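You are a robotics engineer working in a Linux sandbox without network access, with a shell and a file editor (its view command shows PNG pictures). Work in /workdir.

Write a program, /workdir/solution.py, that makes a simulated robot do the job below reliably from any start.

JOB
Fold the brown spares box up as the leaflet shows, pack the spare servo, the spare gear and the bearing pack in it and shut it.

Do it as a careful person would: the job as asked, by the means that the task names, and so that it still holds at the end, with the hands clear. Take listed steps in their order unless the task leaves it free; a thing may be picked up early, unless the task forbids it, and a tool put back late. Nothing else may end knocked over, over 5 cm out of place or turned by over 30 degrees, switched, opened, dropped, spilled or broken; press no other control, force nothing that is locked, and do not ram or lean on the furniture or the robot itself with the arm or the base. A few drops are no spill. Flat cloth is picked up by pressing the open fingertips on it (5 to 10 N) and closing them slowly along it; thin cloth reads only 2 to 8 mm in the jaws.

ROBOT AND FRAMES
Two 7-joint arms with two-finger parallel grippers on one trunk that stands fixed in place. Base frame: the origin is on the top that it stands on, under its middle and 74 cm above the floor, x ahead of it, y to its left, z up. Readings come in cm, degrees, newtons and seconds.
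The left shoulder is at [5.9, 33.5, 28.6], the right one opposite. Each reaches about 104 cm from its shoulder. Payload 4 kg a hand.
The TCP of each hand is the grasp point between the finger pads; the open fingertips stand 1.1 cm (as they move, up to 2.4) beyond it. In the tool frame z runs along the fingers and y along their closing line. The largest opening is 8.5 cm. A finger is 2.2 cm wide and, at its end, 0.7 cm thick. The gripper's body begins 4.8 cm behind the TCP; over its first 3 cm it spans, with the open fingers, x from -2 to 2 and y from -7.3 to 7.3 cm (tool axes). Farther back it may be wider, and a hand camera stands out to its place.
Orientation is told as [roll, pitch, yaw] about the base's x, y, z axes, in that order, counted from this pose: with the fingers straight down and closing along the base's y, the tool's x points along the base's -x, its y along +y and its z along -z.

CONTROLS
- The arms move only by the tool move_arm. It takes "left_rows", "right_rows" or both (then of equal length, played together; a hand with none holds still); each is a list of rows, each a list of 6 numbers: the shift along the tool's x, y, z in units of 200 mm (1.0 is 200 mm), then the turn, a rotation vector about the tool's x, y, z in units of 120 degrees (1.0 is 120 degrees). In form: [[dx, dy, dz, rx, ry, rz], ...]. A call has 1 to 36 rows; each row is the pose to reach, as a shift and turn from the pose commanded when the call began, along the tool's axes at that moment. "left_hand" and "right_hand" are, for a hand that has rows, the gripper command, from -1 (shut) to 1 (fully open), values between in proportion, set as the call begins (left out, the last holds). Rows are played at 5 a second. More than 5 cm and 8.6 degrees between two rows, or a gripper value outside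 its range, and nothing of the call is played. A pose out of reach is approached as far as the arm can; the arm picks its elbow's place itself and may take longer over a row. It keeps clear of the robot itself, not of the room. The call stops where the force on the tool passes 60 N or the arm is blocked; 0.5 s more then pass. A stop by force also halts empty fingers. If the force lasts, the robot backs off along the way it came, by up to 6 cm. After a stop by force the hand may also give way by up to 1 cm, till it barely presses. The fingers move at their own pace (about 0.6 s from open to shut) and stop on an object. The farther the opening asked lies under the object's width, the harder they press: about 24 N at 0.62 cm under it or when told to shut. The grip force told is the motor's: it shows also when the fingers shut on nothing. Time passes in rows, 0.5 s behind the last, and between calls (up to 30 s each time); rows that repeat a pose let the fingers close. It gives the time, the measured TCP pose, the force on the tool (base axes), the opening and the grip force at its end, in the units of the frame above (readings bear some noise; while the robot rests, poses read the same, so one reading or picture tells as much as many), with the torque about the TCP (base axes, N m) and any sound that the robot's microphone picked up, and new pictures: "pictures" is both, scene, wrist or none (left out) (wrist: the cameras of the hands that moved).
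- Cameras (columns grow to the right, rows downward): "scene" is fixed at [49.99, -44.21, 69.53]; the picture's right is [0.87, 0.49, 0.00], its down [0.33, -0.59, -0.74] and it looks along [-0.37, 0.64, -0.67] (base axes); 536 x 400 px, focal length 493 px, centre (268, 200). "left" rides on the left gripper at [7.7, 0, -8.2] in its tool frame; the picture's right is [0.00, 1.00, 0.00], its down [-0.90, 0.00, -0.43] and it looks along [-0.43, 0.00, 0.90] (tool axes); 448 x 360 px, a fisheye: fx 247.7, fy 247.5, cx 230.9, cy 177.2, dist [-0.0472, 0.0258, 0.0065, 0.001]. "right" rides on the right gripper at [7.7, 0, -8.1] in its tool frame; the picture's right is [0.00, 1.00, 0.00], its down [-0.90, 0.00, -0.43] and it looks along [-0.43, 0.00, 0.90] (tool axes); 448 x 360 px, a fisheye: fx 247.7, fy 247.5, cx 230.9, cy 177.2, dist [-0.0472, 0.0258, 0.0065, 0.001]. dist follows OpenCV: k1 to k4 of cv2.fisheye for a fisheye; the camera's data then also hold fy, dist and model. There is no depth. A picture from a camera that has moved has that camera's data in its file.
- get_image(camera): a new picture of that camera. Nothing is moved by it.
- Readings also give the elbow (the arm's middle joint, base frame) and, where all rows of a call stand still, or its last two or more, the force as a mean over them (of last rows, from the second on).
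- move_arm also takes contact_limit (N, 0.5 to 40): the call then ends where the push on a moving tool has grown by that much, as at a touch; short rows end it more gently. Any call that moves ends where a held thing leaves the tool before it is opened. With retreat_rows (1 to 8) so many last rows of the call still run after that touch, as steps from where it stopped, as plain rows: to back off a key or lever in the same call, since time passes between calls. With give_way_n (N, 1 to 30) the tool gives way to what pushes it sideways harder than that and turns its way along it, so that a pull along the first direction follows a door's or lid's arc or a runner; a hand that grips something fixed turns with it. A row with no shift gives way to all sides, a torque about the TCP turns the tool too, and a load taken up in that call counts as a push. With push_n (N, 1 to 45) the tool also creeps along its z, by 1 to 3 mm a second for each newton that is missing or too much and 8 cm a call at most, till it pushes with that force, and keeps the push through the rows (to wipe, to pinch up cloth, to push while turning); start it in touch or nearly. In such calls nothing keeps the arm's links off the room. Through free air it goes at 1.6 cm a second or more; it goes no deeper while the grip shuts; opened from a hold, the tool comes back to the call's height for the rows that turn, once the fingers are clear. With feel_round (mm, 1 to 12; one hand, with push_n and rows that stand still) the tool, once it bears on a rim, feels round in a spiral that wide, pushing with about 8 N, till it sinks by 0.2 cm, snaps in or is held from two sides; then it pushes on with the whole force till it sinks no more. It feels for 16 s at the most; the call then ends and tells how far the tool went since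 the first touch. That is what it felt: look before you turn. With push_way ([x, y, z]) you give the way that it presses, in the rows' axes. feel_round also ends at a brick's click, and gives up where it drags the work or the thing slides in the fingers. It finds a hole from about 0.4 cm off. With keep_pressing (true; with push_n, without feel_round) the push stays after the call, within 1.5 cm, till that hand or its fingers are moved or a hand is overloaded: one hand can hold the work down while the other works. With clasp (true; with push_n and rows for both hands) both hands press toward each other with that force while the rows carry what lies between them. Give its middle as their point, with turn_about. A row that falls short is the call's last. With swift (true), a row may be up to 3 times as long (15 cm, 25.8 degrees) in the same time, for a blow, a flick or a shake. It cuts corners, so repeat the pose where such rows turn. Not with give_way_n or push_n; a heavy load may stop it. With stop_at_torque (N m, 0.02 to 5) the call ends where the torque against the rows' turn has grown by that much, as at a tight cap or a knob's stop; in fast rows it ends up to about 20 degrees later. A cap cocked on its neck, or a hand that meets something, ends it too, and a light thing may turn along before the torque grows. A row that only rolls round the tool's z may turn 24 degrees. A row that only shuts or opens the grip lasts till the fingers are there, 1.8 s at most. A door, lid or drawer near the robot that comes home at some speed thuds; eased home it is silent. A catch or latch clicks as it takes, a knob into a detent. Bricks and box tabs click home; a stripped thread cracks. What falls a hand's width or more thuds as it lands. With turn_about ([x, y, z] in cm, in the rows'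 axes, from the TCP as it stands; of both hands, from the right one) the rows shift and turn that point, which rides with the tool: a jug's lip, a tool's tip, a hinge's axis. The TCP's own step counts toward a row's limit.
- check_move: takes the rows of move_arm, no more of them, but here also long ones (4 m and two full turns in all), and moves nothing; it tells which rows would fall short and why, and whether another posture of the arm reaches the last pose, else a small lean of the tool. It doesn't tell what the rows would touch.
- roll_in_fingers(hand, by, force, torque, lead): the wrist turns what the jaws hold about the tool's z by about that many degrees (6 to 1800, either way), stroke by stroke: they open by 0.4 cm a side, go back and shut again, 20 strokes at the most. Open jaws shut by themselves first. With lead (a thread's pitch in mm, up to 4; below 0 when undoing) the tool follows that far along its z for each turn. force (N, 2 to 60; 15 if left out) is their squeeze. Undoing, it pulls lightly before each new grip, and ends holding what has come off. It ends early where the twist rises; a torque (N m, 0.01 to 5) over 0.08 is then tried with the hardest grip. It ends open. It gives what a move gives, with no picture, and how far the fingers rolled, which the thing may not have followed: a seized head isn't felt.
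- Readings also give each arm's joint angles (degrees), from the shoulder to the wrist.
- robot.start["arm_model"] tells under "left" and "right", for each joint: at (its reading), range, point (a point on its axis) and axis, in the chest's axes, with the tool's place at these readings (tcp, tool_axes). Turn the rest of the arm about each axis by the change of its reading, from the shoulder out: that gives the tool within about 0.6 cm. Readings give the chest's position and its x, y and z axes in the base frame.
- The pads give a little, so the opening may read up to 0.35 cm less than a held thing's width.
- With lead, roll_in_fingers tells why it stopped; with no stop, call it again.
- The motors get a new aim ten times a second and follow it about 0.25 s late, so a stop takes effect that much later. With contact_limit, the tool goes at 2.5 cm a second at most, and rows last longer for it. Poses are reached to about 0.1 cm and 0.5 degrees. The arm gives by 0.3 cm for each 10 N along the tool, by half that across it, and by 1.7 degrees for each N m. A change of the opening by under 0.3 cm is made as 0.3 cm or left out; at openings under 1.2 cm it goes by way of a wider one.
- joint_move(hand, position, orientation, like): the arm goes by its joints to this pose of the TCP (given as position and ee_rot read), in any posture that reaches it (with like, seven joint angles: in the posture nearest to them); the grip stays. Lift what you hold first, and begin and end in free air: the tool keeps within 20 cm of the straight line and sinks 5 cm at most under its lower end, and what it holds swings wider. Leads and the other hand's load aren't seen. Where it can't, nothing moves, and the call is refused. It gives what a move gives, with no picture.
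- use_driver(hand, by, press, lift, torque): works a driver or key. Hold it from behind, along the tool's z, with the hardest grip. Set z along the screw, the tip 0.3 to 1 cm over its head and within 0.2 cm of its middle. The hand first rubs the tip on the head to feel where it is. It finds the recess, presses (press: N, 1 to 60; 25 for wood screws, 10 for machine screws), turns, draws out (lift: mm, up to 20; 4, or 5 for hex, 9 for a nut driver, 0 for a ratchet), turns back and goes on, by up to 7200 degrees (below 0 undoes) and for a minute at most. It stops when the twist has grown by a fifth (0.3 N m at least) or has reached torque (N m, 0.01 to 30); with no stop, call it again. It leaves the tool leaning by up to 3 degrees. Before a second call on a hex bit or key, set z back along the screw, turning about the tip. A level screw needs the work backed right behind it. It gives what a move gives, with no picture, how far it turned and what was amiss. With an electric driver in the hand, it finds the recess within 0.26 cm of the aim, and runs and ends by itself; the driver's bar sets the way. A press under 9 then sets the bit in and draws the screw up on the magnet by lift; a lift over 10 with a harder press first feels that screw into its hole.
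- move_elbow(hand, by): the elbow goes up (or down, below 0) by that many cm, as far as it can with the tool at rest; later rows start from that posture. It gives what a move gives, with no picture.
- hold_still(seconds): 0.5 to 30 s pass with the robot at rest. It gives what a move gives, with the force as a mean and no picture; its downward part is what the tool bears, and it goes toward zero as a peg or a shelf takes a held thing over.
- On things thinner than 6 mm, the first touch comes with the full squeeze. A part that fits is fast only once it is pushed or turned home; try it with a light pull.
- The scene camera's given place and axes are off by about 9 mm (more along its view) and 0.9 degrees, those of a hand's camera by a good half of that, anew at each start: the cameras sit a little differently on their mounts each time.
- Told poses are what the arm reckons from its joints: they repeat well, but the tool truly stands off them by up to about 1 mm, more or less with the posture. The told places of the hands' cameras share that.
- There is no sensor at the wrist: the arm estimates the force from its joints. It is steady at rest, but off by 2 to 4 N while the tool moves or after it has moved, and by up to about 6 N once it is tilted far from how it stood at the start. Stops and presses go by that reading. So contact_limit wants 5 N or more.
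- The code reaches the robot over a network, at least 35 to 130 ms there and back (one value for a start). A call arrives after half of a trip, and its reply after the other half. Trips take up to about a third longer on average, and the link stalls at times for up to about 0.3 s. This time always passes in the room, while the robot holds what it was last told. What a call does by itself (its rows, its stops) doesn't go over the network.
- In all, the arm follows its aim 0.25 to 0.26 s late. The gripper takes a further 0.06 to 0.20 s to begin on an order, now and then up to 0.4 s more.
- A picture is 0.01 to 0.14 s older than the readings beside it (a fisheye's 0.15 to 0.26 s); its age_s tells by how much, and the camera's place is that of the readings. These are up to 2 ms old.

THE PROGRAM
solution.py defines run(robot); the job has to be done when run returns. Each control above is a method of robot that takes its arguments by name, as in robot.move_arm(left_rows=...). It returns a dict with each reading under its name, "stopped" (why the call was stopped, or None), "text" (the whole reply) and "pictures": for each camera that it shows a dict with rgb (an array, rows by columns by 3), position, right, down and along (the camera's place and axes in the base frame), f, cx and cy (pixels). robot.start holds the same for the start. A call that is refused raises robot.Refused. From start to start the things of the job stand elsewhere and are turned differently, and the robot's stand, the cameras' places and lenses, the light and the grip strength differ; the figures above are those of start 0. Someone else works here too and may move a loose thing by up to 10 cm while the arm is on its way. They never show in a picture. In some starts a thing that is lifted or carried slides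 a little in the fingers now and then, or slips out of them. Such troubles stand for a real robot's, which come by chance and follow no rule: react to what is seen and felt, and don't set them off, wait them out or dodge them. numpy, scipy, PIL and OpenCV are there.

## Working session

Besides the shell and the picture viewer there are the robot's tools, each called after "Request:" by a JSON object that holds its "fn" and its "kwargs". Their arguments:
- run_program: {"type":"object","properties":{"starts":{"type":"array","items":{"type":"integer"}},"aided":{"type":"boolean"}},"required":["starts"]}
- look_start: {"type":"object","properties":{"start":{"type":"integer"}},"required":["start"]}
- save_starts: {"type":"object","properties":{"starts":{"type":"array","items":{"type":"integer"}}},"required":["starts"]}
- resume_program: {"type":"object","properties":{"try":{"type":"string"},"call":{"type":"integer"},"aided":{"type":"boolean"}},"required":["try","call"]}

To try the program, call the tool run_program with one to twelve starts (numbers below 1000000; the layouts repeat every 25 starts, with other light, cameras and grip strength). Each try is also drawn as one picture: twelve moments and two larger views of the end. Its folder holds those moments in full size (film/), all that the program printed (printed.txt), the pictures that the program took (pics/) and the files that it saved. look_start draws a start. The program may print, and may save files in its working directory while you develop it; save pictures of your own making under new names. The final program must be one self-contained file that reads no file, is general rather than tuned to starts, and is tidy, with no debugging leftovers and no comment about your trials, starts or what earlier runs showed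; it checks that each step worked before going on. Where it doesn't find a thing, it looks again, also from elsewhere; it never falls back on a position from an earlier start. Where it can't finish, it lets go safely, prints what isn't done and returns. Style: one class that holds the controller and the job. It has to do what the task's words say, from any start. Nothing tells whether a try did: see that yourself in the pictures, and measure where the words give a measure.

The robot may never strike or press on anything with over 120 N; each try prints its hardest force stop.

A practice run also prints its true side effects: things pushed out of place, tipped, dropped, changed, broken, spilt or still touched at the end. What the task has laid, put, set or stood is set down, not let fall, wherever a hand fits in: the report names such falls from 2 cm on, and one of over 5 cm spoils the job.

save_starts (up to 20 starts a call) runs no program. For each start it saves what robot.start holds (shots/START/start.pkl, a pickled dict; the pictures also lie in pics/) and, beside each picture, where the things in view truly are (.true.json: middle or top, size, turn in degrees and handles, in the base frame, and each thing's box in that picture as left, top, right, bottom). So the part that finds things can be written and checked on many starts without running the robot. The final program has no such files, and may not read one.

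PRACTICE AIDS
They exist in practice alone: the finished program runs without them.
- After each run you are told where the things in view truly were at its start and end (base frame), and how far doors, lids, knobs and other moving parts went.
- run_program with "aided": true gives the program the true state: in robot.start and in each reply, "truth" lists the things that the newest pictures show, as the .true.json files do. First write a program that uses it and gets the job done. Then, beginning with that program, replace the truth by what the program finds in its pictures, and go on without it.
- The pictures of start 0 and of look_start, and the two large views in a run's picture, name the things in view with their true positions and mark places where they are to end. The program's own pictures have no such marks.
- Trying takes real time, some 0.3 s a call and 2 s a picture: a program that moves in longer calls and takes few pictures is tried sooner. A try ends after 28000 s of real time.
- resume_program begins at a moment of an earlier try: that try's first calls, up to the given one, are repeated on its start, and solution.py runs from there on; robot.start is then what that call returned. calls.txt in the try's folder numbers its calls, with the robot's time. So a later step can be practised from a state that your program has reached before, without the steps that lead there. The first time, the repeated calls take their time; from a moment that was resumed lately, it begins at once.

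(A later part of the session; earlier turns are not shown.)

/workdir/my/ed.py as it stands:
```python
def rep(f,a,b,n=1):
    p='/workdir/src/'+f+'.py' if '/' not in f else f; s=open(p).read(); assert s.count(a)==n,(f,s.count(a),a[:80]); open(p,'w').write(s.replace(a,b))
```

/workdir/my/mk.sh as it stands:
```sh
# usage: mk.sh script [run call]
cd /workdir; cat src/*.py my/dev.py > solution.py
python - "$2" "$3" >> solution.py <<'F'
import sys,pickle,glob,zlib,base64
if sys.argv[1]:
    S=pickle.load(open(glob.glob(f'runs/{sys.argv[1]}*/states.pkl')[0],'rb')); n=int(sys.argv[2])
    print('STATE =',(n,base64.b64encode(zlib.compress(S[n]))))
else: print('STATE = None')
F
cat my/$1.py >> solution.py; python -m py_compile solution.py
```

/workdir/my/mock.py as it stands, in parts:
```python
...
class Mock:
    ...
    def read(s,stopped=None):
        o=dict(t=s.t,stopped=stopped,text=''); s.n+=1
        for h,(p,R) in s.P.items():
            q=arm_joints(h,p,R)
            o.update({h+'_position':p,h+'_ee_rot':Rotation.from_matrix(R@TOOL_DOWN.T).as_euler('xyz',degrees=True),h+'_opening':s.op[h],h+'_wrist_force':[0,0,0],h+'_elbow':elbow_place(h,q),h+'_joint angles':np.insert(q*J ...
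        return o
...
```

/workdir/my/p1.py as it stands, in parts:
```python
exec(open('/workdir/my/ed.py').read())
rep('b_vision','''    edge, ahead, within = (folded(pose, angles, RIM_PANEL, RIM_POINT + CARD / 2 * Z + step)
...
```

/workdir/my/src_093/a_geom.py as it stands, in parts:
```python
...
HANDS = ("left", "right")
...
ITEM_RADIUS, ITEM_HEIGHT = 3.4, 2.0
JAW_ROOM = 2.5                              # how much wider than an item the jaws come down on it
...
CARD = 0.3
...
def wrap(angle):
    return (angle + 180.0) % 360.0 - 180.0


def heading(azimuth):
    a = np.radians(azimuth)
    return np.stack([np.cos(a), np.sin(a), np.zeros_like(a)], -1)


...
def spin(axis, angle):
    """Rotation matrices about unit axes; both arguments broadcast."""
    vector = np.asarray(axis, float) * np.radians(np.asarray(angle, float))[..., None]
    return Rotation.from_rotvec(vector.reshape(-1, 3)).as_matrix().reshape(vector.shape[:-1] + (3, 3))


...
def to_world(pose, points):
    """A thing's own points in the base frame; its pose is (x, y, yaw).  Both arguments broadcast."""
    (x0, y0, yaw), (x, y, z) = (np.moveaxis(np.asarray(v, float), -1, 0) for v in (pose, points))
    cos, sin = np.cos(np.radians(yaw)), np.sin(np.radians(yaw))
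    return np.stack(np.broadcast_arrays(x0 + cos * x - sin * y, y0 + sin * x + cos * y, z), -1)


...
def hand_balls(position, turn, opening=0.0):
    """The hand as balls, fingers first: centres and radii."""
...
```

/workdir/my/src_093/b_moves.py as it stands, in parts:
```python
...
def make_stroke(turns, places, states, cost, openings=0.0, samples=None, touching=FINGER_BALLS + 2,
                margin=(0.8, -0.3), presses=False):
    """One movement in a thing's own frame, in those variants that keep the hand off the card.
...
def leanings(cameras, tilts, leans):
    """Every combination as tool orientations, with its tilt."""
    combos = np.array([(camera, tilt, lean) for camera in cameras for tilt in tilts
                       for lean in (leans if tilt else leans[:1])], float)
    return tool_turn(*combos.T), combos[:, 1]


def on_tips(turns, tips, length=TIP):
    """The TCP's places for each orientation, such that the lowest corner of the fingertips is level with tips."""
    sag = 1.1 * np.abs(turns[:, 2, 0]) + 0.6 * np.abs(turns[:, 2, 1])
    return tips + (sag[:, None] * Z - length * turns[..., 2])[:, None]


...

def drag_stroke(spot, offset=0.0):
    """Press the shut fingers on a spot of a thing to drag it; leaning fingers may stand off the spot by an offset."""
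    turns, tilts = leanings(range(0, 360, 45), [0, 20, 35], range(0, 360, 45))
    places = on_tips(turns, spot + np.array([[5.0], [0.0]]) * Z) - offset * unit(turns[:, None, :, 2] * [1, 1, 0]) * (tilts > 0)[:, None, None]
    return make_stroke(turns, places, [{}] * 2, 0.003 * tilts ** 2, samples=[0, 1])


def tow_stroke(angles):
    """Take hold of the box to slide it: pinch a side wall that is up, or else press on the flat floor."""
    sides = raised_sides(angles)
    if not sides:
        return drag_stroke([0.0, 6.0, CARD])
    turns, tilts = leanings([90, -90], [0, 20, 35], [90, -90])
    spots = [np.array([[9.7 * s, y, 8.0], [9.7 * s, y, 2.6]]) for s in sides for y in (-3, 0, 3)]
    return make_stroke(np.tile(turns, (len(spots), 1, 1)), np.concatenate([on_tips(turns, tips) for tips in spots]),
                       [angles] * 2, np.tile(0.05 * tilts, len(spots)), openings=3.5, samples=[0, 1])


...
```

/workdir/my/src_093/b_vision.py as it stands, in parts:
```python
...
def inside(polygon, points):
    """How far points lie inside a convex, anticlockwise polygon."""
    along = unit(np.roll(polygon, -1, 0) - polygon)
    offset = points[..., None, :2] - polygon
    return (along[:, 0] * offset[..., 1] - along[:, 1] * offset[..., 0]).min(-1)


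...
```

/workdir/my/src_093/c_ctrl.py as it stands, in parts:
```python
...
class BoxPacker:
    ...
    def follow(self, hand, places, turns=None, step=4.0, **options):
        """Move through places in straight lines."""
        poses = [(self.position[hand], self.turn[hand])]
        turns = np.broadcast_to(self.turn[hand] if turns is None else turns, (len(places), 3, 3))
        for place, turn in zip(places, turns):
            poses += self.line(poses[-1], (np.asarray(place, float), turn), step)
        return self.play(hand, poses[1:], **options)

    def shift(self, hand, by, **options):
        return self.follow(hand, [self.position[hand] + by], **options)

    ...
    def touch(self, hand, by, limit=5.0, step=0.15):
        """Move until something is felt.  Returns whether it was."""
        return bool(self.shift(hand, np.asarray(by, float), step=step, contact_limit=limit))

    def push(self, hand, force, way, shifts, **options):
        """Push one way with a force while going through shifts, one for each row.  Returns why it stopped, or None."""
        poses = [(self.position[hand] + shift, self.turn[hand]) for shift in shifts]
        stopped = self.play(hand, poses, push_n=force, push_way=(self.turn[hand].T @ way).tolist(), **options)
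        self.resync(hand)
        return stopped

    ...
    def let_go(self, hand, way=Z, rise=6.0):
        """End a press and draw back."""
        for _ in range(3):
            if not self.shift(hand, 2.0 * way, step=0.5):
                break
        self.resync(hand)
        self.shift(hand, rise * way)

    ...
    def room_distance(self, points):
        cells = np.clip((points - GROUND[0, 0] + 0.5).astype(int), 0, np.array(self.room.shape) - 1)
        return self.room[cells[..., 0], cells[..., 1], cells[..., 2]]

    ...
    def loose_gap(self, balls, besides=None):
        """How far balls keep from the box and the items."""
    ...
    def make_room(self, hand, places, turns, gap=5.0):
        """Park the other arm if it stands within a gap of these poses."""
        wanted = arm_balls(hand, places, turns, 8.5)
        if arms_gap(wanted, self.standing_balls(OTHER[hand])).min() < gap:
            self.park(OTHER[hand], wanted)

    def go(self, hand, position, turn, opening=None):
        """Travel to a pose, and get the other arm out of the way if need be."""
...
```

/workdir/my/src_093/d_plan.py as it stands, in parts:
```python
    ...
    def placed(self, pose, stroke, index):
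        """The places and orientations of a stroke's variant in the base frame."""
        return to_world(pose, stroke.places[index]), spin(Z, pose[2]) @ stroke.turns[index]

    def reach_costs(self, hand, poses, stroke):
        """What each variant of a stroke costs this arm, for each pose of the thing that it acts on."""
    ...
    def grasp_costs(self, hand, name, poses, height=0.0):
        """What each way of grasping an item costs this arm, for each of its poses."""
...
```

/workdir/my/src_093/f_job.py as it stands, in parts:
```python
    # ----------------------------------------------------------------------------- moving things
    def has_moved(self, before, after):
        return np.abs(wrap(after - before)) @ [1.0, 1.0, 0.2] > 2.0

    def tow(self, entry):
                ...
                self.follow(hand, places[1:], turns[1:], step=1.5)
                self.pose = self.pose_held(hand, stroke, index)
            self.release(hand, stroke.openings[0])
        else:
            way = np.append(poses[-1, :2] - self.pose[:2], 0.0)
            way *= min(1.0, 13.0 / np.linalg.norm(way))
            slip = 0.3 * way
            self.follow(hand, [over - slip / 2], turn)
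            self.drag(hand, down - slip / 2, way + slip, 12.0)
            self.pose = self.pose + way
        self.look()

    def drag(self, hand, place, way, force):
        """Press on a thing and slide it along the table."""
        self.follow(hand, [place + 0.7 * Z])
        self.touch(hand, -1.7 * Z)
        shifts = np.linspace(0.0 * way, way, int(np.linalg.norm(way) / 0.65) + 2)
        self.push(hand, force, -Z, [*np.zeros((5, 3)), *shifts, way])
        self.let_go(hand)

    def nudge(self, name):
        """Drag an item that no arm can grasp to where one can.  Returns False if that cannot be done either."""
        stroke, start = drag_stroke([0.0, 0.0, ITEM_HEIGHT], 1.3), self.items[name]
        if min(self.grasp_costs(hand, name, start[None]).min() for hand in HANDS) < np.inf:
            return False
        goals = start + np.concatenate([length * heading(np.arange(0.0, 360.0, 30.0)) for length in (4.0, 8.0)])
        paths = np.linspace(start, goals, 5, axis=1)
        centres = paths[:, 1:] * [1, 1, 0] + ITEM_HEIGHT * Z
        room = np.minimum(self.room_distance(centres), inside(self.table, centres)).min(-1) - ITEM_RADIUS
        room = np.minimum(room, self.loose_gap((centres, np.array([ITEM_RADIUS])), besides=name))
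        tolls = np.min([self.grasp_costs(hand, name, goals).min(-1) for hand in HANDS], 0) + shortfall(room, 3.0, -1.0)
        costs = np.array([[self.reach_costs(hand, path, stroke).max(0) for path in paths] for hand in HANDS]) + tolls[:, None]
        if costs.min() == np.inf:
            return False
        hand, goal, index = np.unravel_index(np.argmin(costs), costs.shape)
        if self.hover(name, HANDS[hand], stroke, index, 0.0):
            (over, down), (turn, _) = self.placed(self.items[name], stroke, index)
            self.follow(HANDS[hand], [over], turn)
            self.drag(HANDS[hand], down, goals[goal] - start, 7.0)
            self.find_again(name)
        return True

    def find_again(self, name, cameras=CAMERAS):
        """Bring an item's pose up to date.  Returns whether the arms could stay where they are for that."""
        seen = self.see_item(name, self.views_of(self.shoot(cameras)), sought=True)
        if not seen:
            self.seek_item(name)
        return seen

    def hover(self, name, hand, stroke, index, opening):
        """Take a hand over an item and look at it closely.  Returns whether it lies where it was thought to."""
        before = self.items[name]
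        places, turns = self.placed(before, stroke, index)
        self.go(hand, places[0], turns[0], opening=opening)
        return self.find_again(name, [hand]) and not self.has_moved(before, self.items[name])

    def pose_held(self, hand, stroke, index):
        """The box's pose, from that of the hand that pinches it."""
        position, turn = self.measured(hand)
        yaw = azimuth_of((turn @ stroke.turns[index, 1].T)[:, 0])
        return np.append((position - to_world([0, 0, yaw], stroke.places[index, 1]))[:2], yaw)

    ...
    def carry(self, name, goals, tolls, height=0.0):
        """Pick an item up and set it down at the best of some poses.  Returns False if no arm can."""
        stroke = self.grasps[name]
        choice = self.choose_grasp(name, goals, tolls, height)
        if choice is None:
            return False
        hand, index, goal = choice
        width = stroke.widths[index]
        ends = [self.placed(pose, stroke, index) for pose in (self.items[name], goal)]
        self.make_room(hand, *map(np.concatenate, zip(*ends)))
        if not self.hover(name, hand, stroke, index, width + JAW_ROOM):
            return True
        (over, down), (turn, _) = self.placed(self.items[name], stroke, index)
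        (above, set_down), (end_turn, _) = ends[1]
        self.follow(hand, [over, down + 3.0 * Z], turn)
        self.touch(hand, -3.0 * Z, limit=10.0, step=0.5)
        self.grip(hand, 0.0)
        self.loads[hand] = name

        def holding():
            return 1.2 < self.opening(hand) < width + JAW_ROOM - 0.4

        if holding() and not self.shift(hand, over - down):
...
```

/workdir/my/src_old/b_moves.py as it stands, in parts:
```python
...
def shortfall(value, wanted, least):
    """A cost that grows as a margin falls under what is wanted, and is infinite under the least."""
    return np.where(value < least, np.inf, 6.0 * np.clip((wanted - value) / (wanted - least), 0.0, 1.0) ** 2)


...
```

Request:
{"fn": "resume_program", "kwargs": {"try": "089_start45", "call": 25, "aided": true}}

```text
start 45: the program ran to its end; ended at 341 s after 139 calls; force stops 0; side effects: none; picture: runs/094_start45/film.png
truly, at the start (base frame, cm): brown spares box middle [12.4, -14.9, 0.2], turned 177.0 degrees; spare servo middle [15.3, 21.7, 1.0], turned 127.0 degrees; brown spares box inside top [12.4, -15.1, 0.3], turned 177.0 degrees; spare gear middle [1.0, 9.4, 1.0], turned 35.0 degrees; bearing pack middle [16.9, -56.8, 1.1], turned 1.0 degrees; box leaflet middle [41.6, -22.0, 13.3], turned -103.0 degrees; brown spares box left front ear middle [25.1, -5.4, 0.2], turned to -0.0 degrees (shut 90.0, open 0.0); brown spares box left side middle [24.5, -15.6, 0.2], turned to 0.0 degrees (shut 90.0, open 0.0); brown spares box left back ear middle [23.9, -25.6, 0.2], turned to 0.0 degrees (shut 90.0, open 0.0); brown spares box left lid wing middle [22.3, -35.5, 0.2], turned to 0.0 degrees (shut 90.0, open 0.0); brown spares box front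 wall middle [13.0, -4.9, 0.2], turned to -0.0 degrees (shut 90.0, open 0.0); brown spares box wall top middle [13.2, -2.2, 0.2], turned to -0.0 degrees (shut 90.0, open 0.0); brown spares box inner wall middle [13.3, 0.5, 0.2], turned to 0.0 degrees (shut 90.0, open 0.0); brown spares box back wall middle [11.9, -25.0, 0.2], turned to -0.0 degrees (shut 90.0, open 0.0); brown spares box lid flap middle [10.8, -43.6, 0.2], turned to 0.0 degrees (shut 90.0, open 0.0)
truly, at the end (base frame, cm): brown spares box middle [12.4, -14.9, 0.2], turned 177.0 degrees; spare servo middle [6.6, 26.8, 1.0], turned 45.0 degrees; brown spares box inside top [12.4, -15.1, 0.3], turned 177.0 degrees; spare gear middle [1.0, 9.4, 1.0], turned 35.0 degrees; bearing pack middle [16.9, -56.8, 1.1], turned 1.0 degrees; brown spares box inner wall middle [13.3, 0.5, 0.2], turned to 0.0 degrees (shut 90.0, open 0.0); brown spares box wall top middle [13.2, -2.2, 0.2], turned to -0.0 degrees (shut 90.0, open 0.0); brown spares box front wall middle [13.0, -4.9, 0.2], turned to -0.0 degrees (shut 90.0, open 0.0); brown spares box left front ear middle [25.1, -5.4, 0.2], turned to -0.0 degrees (shut 90.0, open 0.0); brown spares box left side middle [24.5, -15.6, 0.2], turned to 0.0 degrees (shut 90.0, open 0.0)
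truly, parts that move: brown spares box left front ear turns from 90 (shut) to 0 (open) degrees: -0 at the start, -0 to -0 on the way, -0 at the end; brown spares box left side turns from 90 (shut) to 0 (open) degrees: 0 at the start, 0 to 0 on the way, 0 at the end; brown spares box left back ear turns from 90 (shut) to 0 (open) degrees: 0 at the start, 0 to 0 on the way, 0 at the end; brown spares box left lid wing turns from 90 (shut) to 0 (open) degrees: 0 at the start, 0 to 0 on the way, 0 at the end; brown spares box front wall turns from 90 (shut) to 0 (open) degrees: -0 at the start, -0 to -0 on the way, -0 at the end; brown spares box wall top turns from 90 (shut) to 0 (open) degrees: -0 at the start, -0 to -0 on the way, -0 at the end; brown spares box inner wall turns from 90 (shut) to 0 (open) degrees: 0 at the start, 0 to 0 on the way, 0 at the end; brown spares box back wall turns from 90 (shut) to 0 (open) degrees: -0 at the start, -0 to -0 on the way, -0 at the end
FINISHED
  NOTE seek 11 spare servo
items {'spare servo': array([ 6.5, 27.2, 57.4]), 'spare gear': array([1.1, 9.2, 0. ]), 'bearing pack': array([ 16.7, -56.5,  -3.7])}
plan [ 13. -15. 177.] 26s  | [ 11.  -6. 177.] ls:7 | [ 34.  15. 117.] rs:7 lbe:8 lfe:1 rbe:7 rfe:2 iw:1 fw:2 wt:2 llw:6 | [ 37.  27. 147.] lf:4 rlw:2 bw:2 | [ 35.  27. 177.] lid:5
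  carry 53 spare servo [ 7. 27. 57.] -> [ 6.5 27.2 57.4] False ([6.6, 26.8, 1.0], 180)
  NOTE seek 62 spare servo
  NOTE hover 75 spare servo [ 6.5 27.2 57.4] [ 6.4 27.  47.1]
  NOTE nudge 75 spare servo [ 7. 27. 57.] -> [ 6.4 27.  47.1] True ([6.6, 26.8, 1.0], 180)
  carry 75 spare servo [ 6. 27. 47.] -> [ 6.4 27.  47.1] False ([6.6, 26.8, 1.0], 180)
  NOTE seek 84 spare servo
  NOTE hover 97 spare servo [ 6.4 27.  47.1] [ 6.5 27.2 58.5]
  NOTE nudge 97 spare servo [ 6. 27. 47.] -> [ 6.5 27.2 58.5] True ([6.6, 26.8, 1.0], 180)
  carry 97 spare servo [ 7. 27. 59.] -> [ 6.5 27.2 58.5] False ([6.6, 26.8, 1.0], 180)
  NOTE seek 106 spare servo
  NOTE hover 118 spare servo [ 6.5 27.2 58.5] [ 6.5 27.1 58.2]
  NOTE nudge 118 spare servo [ 7. 27. 59.] -> [ 6.5 27.1 58.2] True ([6.6, 26.8, 1.0], 180)
  carry 118 spare servo [ 7. 27. 58.] -> [ 6.5 27.1 58.2] False ([6.6, 26.8, 1.0], 180)
  NOTE seek 127 spare servo
  NOTE hover 139 spare servo [ 6.5 27.1 58.2] [ 6.5 27.2 58. ]
  NOTE nudge 139 spare servo [ 7. 27. 58.] -> [ 6.5 27.2 58. ] True ([6.6, 26.8, 1.0], 180)
FINISHED
t=340 calls=139 real=119
```

```bash
cd /workdir && python - <<'E'
exec(open('/workdir/my/ed.py').read())
rep('f_job','''        self.go(hand, places[0], turns[0], opening=opening)
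        return self.find_again(name, [hand]) and not self.has_moved(before, self.items[name])
''','''        self.go(hand, places[0], turns[0], opening=opening)
        stayed = self.find_again(name, [hand])
        if self.has_moved(before, self.items[name], 5.0):
            return False
        if not stayed:
            self.go(hand, places[0], turns[0], opening=opening)
        return True
''')
rep('f_job','''    def has_moved(self, before, after):
        return np.abs(wrap(after - before)) @ [1.0, 1.0, 0.2] > 2.0
''','''    def has_moved(self, before, after, size=11.5):
        """Whether two poses of a thing differ by much; a turn counts by what it does at a distance of size."""
        return np.abs(wrap(after - before)) @ [1.0, 1.0, np.radians(size)] > 2.0
''')
E
sh my/mk.sh y3
```

```text
(no output)
```

Request:
{"fn": "resume_program", "kwargs": {"try": "089_start45", "call": 25, "aided": true}}

```text
start 45: the program ran to its end; ended at 278 s after 101 calls; force stops 0; side effects: none; picture: runs/095_start45/film.png
truly, at the start (base frame, cm): brown spares box middle [12.4, -14.9, 0.2], turned 177.0 degrees; spare servo middle [15.3, 21.7, 1.0], turned 127.0 degrees; brown spares box inside top [12.4, -15.1, 0.3], turned 177.0 degrees; spare gear middle [1.0, 9.4, 1.0], turned 35.0 degrees; bearing pack middle [16.9, -56.8, 1.1], turned 1.0 degrees; box leaflet middle [41.6, -22.0, 13.3], turned -103.0 degrees; brown spares box left front ear middle [25.1, -5.4, 0.2], turned to -0.0 degrees (shut 90.0, open 0.0); brown spares box left side middle [24.5, -15.6, 0.2], turned to 0.0 degrees (shut 90.0, open 0.0); brown spares box left back ear middle [23.9, -25.6, 0.2], turned to 0.0 degrees (shut 90.0, open 0.0); brown spares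 box left lid wing middle [22.3, -35.5, 0.2], turned to 0.0 degrees (shut 90.0, open 0.0); brown spares box front wall middle [13.0, -4.9, 0.2], turned to -0.0 degrees (shut 90.0, open 0.0); brown spares box wall top middle [13.2, -2.2, 0.2], turned to -0.0 degrees (shut 90.0, open 0.0); brown spares box inner wall middle [13.3, 0.5, 0.2], turned to 0.0 degrees (shut 90.0, open 0.0); brown spares box back wall middle [11.9, -25.0, 0.2], turned to -0.0 degrees (shut 90.0, open 0.0); brown spares box lid flap middle [10.8, -43.6, 0.2], turned to 0.0 degrees (shut 90.0, open 0.0)
truly, at the end (base frame, cm): brown spares box middle [12.4, -14.9, 0.2], turned 177.0 degrees; spare servo middle [6.8, 26.4, 1.0], turned 45.0 degrees; brown spares box inside top [12.4, -15.1, 0.3], turned 177.0 degrees; spare gear middle [1.0, 9.4, 1.0], turned 35.0 degrees; bearing pack middle [16.9, -56.8, 1.1], turned 1.0 degrees; brown spares box inner wall middle [13.3, 0.5, 0.2], turned to 0.0 degrees (shut 90.0, open 0.0); brown spares box wall top middle [13.2, -2.2, 0.2], turned to -0.0 degrees (shut 90.0, open 0.0); brown spares box front wall middle [13.0, -4.9, 0.2], turned to -0.0 degrees (shut 90.0, open 0.0); brown spares box right side middle [0.4, -14.3, 0.2], turned to 0.0 degrees (shut 90.0, open 0.0); brown spares box left front ear middle [25.1, -5.4, 0.2], turned to -0.0 degrees (shut 90.0, open 0.0)
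truly, parts that move: brown spares box left front ear turns from 90 (shut) to 0 (open) degrees: -0 at the start, -0 to -0 on the way, -0 at the end; brown spares box left side turns from 90 (shut) to 0 (open) degrees: 0 at the start, 0 to 0 on the way, 0 at the end; brown spares box left back ear turns from 90 (shut) to 0 (open) degrees: 0 at the start, 0 to 0 on the way, 0 at the end; brown spares box left lid wing turns from 90 (shut) to 0 (open) degrees: 0 at the start, 0 to 0 on the way, 0 at the end; brown spares box front wall turns from 90 (shut) to 0 (open) degrees: -0 at the start, -0 to -0 on the way, -0 at the end; brown spares box wall top turns from 90 (shut) to 0 (open) degrees: -0 at the start, -0 to -0 on the way, -0 at the end; brown spares box inner wall turns from 90 (shut) to 0 (open) degrees: 0 at the start, 0 to 0 on the way, 0 at the end; brown spares box back wall turns from 90 (shut) to 0 (open) degrees: -0 at the start, -0 to -0 on the way, -0 at the end
FINISHED
  NOTE seek 11 spare servo
items {'spare servo': array([ 6.5, 27.1, 48.8]), 'spare gear': array([1.1, 9.2, 0. ]), 'bearing pack': array([ 16.7, -56.5,  -0. ])}
plan [ 13. -15. 177.] 23s  | [ 19.   9. 177.] ls:3 | [ 34.  24. 147.] rs:10 lfe:1 lbe:3 rbe:8 rfe:4 iw:3 fw:7 wt:7 rlw:3 lf:6 | [ 37.  33. 162.] llw:3 bw:3 | [ 37.  32. 177.] lid:5
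  carry 55 spare servo [ 6. 27. 49.] -> [ 6.5 27.1 48.8] False ([6.6, 26.8, 1.0], 180)
  NOTE seek 64 spare servo
  NOTE seek 94 spare servo
  NOTE nudge 101 spare servo [ 6. 27. 49.] -> [  6.4  27.4 121.2] True ([6.8, 26.4, 1.0], 180)
  carry 101 spare servo [  6.  27. 121.] -> [  6.4  27.4 121.2] False ([6.8, 26.4, 1.0], 180)
  NOTE nudge 101 spare servo [  6.  27. 121.] -> [  6.4  27.4 121.2] False ([6.8, 26.4, 1.0], 180)
FINISHED
t=278 calls=101 real=92
```

```bash
cd /workdir && python - <<'E'
exec(open('/workdir/my/ed.py').read())
s=open('src/b_moves.py').read()
a=s.index('def drag_stroke('); b=s.index('def tow_stroke(')
s=s[:a]+'''def nudge_stroke(length):
    """Come down beside an item and push it along its x by a length."""
    turns, tilts = leanings(range(0, 360, 45), [0, 20, 35], range(0, 360, 45))
    tips = np.array([[-ITEM_RADIUS - 1.3, 0.0, 6.0], [-ITEM_RADIUS - 1.3, 0.0, 0.4], [-3.0, 0.0, 0.4], [length - 3.0, 0.0, 0.4]])
    return make_stroke(turns, on_tips(turns, tips), [{}] * 4, 0.003 * tilts ** 2, samples=[0, 1, 2, 3])


'''+s[b:]
open('src/b_moves.py','w').write(s)
rep('b_moves','''    if not sides:
        return drag_stroke([0.0, 6.0, CARD])
''','''    if not sides:
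        turns, tilts = leanings(range(0, 360, 45), [0, 20, 35], range(0, 360, 45))
        tips = np.array([[0.0, 6.0, 5.0 + CARD], [0.0, 6.0, CARD]])
        return make_stroke(turns, on_tips(turns, tips), [{}] * 2, 0.003 * tilts ** 2, samples=[0, 1])
''')
s=open('src/f_job.py').read()
a=s.index('    def drag(self'); b=s.index('    def find_again(')
s=s[:a]+'''    def drag(self, hand, place, way):
        """Press on the flat blank and slide it along the table."""
        self.follow(hand, [place + 0.7 * Z])
        self.touch(hand, -1.7 * Z)
        shifts = np.linspace(0.0 * way, way, int(np.linalg.norm(way) / 0.65) + 2)
        self.push(hand, 12.0, -Z, [*np.zeros((5, 3)), *shifts, way])
        self.let_go(hand)

    def nudge(self, name, length=7.0):
        """Push an item that no arm can grasp to where one can.  Returns False if that cannot be done either."""
        stroke, start = nudge_stroke(length), self.items[name]
        if min(self.grasp_costs(hand, name, start[None]).min() for hand in HANDS) < np.inf:
            return False
        ways = np.arange(0.0, 360.0, 15.0)
        frames, goals = start * [1, 1, 0] + ways[:, None] * Z, start + length * heading(ways)
        path = np.linspace(start, goals, 5, axis=1)[:, 2:] * [1, 1, 0] + ITEM_HEIGHT * Z
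        room = np.minimum(self.room_distance(path), inside(self.table, path)).min(-1) - ITEM_RADIUS
        room = np.minimum(room, self.loose_gap((path, np.array([ITEM_RADIUS])), besides=name))
        tolls = np.min([self.grasp_costs(hand, name, goals).min(-1) for hand in HANDS], 0)
        tolls = np.minimum(tolls, 30.0) + shortfall(room, 3.0, -2.0)
        fingers = hand_balls(to_world(frames[:, None], stroke.places[:, 1]), spin(Z, ways)[:, None] @ stroke.turns[:, 1])
        tolls = tolls[:, None] + shortfall(self.loose_gap(fingers, besides=name), 1.2, -0.4)
        costs = np.array([self.reach_costs(hand, frames, stroke) for hand in HANDS]) + tolls
        if costs.min() == np.inf:
            return False
        side, way, index = np.unravel_index(np.argmin(costs), costs.shape)
        places, turns = self.placed(frames[way], stroke, index)
        if self.hover(name, HANDS[side], places[0], turns[0], 0.0):
            places += (self.items[name] - start) * [1, 1, 0]
            self.follow(HANDS[side], places, contact_limit=10.0)
            self.shift(HANDS[side], 7.0 * Z - heading(ways[way]))
            self.find_again(name)
        return True

'''+s[b:]
open('src/f_job.py','w').write(s)
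rep('f_job','self.drag(hand, down - slip / 2, way + slip, 12.0)','self.drag(hand, down - slip / 2, way + slip)')
rep('f_job','''    def hover(self, name, hand, stroke, index, opening):''','''    def hover(self, name, hand, position, turn, opening):''')
rep('f_job','''        places, turns = self.placed(before, stroke, index)
        self.go(hand, places[0], turns[0], opening=opening)
        stayed''','''        self.go(hand, position, turn, opening)
        stayed''')
rep('f_job','''        if not stayed:
            self.go(hand, places[0], turns[0], opening=opening)
''','''        if not stayed:
            self.go(hand, position, turn, opening)
''')
rep('f_job','''        ends = [self.placed(pose, stroke, index) for pose in (self.items[name], goal)]
        self.make_room(hand, *map(np.concatenate, zip(*ends)))
        if not self.hover(name, hand, stroke, index, width + JAW_ROOM):
            return True
        (over, down), (turn, _) = self.placed(self.items[name], stroke, index)
        (above, set_down), (end_turn, _) = ends[1]
''','''        (over, down), (turn, _) = self.placed(self.items[name], stroke, index)
        (above, set_down), (end_turn, _) = self.placed(goal, stroke, index)
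        self.make_room(hand, np.array([over, down, above, set_down]), np.array([turn, turn, end_turn, end_turn]))
        if not self.hover(name, hand, over, turn, width + JAW_ROOM):
            return True
        (over, down), (turn, _) = self.placed(self.items[name], stroke, index)
''')
E
sh my/mk.sh y3
```

```text
(no output)
```

Request:
{"fn": "resume_program", "kwargs": {"try": "089_start45", "call": 25, "aided": true}}

```text
start 45: the program ran to its end; ended at 172 s after 54 calls; force stops 0; side effects: none; picture: runs/096_start45/film.png
truly, at the start (base frame, cm): brown spares box middle [12.4, -14.9, 0.2], turned 177.0 degrees; spare servo middle [15.3, 21.7, 1.0], turned 127.0 degrees; brown spares box inside top [12.4, -15.1, 0.3], turned 177.0 degrees; spare gear middle [1.0, 9.4, 1.0], turned 35.0 degrees; bearing pack middle [16.9, -56.8, 1.1], turned 1.0 degrees; box leaflet middle [41.6, -22.0, 13.3], turned -103.0 degrees; brown spares box left front ear middle [25.1, -5.4, 0.2], turned to -0.0 degrees (shut 90.0, open 0.0); brown spares box left side middle [24.5, -15.6, 0.2], turned to 0.0 degrees (shut 90.0, open 0.0); brown spares box left back ear middle [23.9, -25.6, 0.2], turned to 0.0 degrees (shut 90.0, open 0.0); brown spares box left lid wing middle [22.3, -35.5, 0.2], turned to 0.0 degrees (shut 90.0, open 0.0); brown spares box front wall middle [13.0, -4.9, 0.2], turned to -0.0 degrees (shut 90.0, open 0.0); brown spares box wall top middle [13.2, -2.2, 0.2], turned to -0.0 degrees (shut 90.0, open 0.0); brown spares box inner wall middle [13.3, 0.5, 0.2], turned to 0.0 degrees (shut 90.0, open 0.0); brown spares box back wall middle [11.9, -25.0, 0.2], turned to -0.0 degrees (shut 90.0, open 0.0); brown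 spares box lid flap middle [10.8, -43.6, 0.2], turned to 0.0 degrees (shut 90.0, open 0.0)
truly, at the end (base frame, cm): brown spares box middle [12.4, -14.9, 0.2], turned 177.0 degrees; spare servo middle [6.6, 26.8, 1.0], turned 45.0 degrees; brown spares box inside top [12.4, -15.1, 0.3], turned 177.0 degrees; spare gear middle [1.0, 9.4, 1.0], turned 35.0 degrees; bearing pack middle [16.9, -56.8, 1.1], turned 1.0 degrees; brown spares box inner wall middle [13.3, 0.5, 0.2], turned to 0.0 degrees (shut 90.0, open 0.0); brown spares box wall top middle [13.2, -2.2, 0.2], turned to -0.0 degrees (shut 90.0, open 0.0); brown spares box front wall middle [13.0, -4.9, 0.2], turned to -0.0 degrees (shut 90.0, open 0.0); brown spares box left front ear middle [25.1, -5.4, 0.2], turned to -0.0 degrees (shut 90.0, open 0.0); brown spares box right front ear middle [1.0, -4.0, 0.2], turned to -0.0 degrees (shut 90.0, open 0.0); brown spares box left side middle [24.5, -15.6, 0.2], turned to 0.0 degrees (shut 90.0, open 0.0)
truly, parts that move: brown spares box left front ear turns from 90 (shut) to 0 (open) degrees: -0 at the start, -0 to -0 on the way, -0 at the end; brown spares box left side turns from 90 (shut) to 0 (open) degrees: 0 at the start, 0 to 0 on the way, 0 at the end; brown spares box left back ear turns from 90 (shut) to 0 (open) degrees: 0 at the start, 0 to 0 on the way, 0 at the end; brown spares box left lid wing turns from 90 (shut) to 0 (open) degrees: 0 at the start, 0 to 0 on the way, 0 at the end; brown spares box front wall turns from 90 (shut) to 0 (open) degrees: -0 at the start, -0 to -0 on the way, -0 at the end; brown spares box wall top turns from 90 (shut) to 0 (open) degrees: -0 at the start, -0 to -0 on the way, -0 at the end; brown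 spares box inner wall turns from 90 (shut) to 0 (open) degrees: 0 at the start, 0 to 0 on the way, 0 at the end; brown spares box back wall turns from 90 (shut) to 0 (open) degrees: -0 at the start, -0 to -0 on the way, -0 at the end
FINISHED
  NOTE seek 11 spare servo
items {'spare servo': array([ 6.4, 27.1, 60. ]), 'spare gear': array([1.1, 9.2, 0. ]), 'bearing pack': array([ 16.7, -56.5,  -1.7])}
plan [ 13. -15. 177.] 15s  | [ 19.   9. 177.] ls:3 | [ 34.  24. 147.] rs:10 lfe:1 lbe:3 rbe:8 rfe:4 iw:3 fw:7 wt:7 rlw:3 lf:6 | [ 37.  24. 132.] llw:4 bw:3 lid:7
  carry 54 spare servo [ 6. 27. 60.] -> [ 6.4 27.1 60. ] False ([6.6, 26.8, 1.0], 180)
  NOTE nudge 54 spare servo [ 6. 27. 60.] -> [ 6.4 27.1 60. ] False ([6.6, 26.8, 1.0], 180)
FINISHED
t=172 calls=54 real=51
```

```bash
cd /workdir && wc -l src/*.py && cat my/mk.sh && ls runs | tail -8 && diff -rq src my/src_093
```

```text
   308 src/a_geom.py
   301 src/b_moves.py
   436 src/b_vision.py
   302 src/c_ctrl.py
   174 src/d_plan.py
   133 src/e_see.py
   411 src/f_job.py
    26 src/g_end.py
  2091 total
# usage: mk.sh script [run call]
cd /workdir; cat src/*.py my/dev.py > solution.py
python - "$2" "$3" >> solution.py <<'F'
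import sys,pickle,glob,zlib,base64
if sys.argv[1]:
    S=pickle.load(open(glob.glob(f'runs/{sys.argv[1]}*/states.pkl')[0],'rb')); n=int(sys.argv[2])
    print('STATE =',(n,base64.b64encode(zlib.compress(S[n]))))
else: print('STATE = None')
F
cat my/$1.py >> solution.py; python -m py_compile solution.py
093_start15
093_start17
093_start18
093_start19
093_start45
094_start45
095_start45
096_start45
Files src/b_moves.py and my/src_093/b_moves.py differ
Files src/e_see.py and my/src_093/e_see.py differ
Files src/f_job.py and my/src_093/f_job.py differ
```

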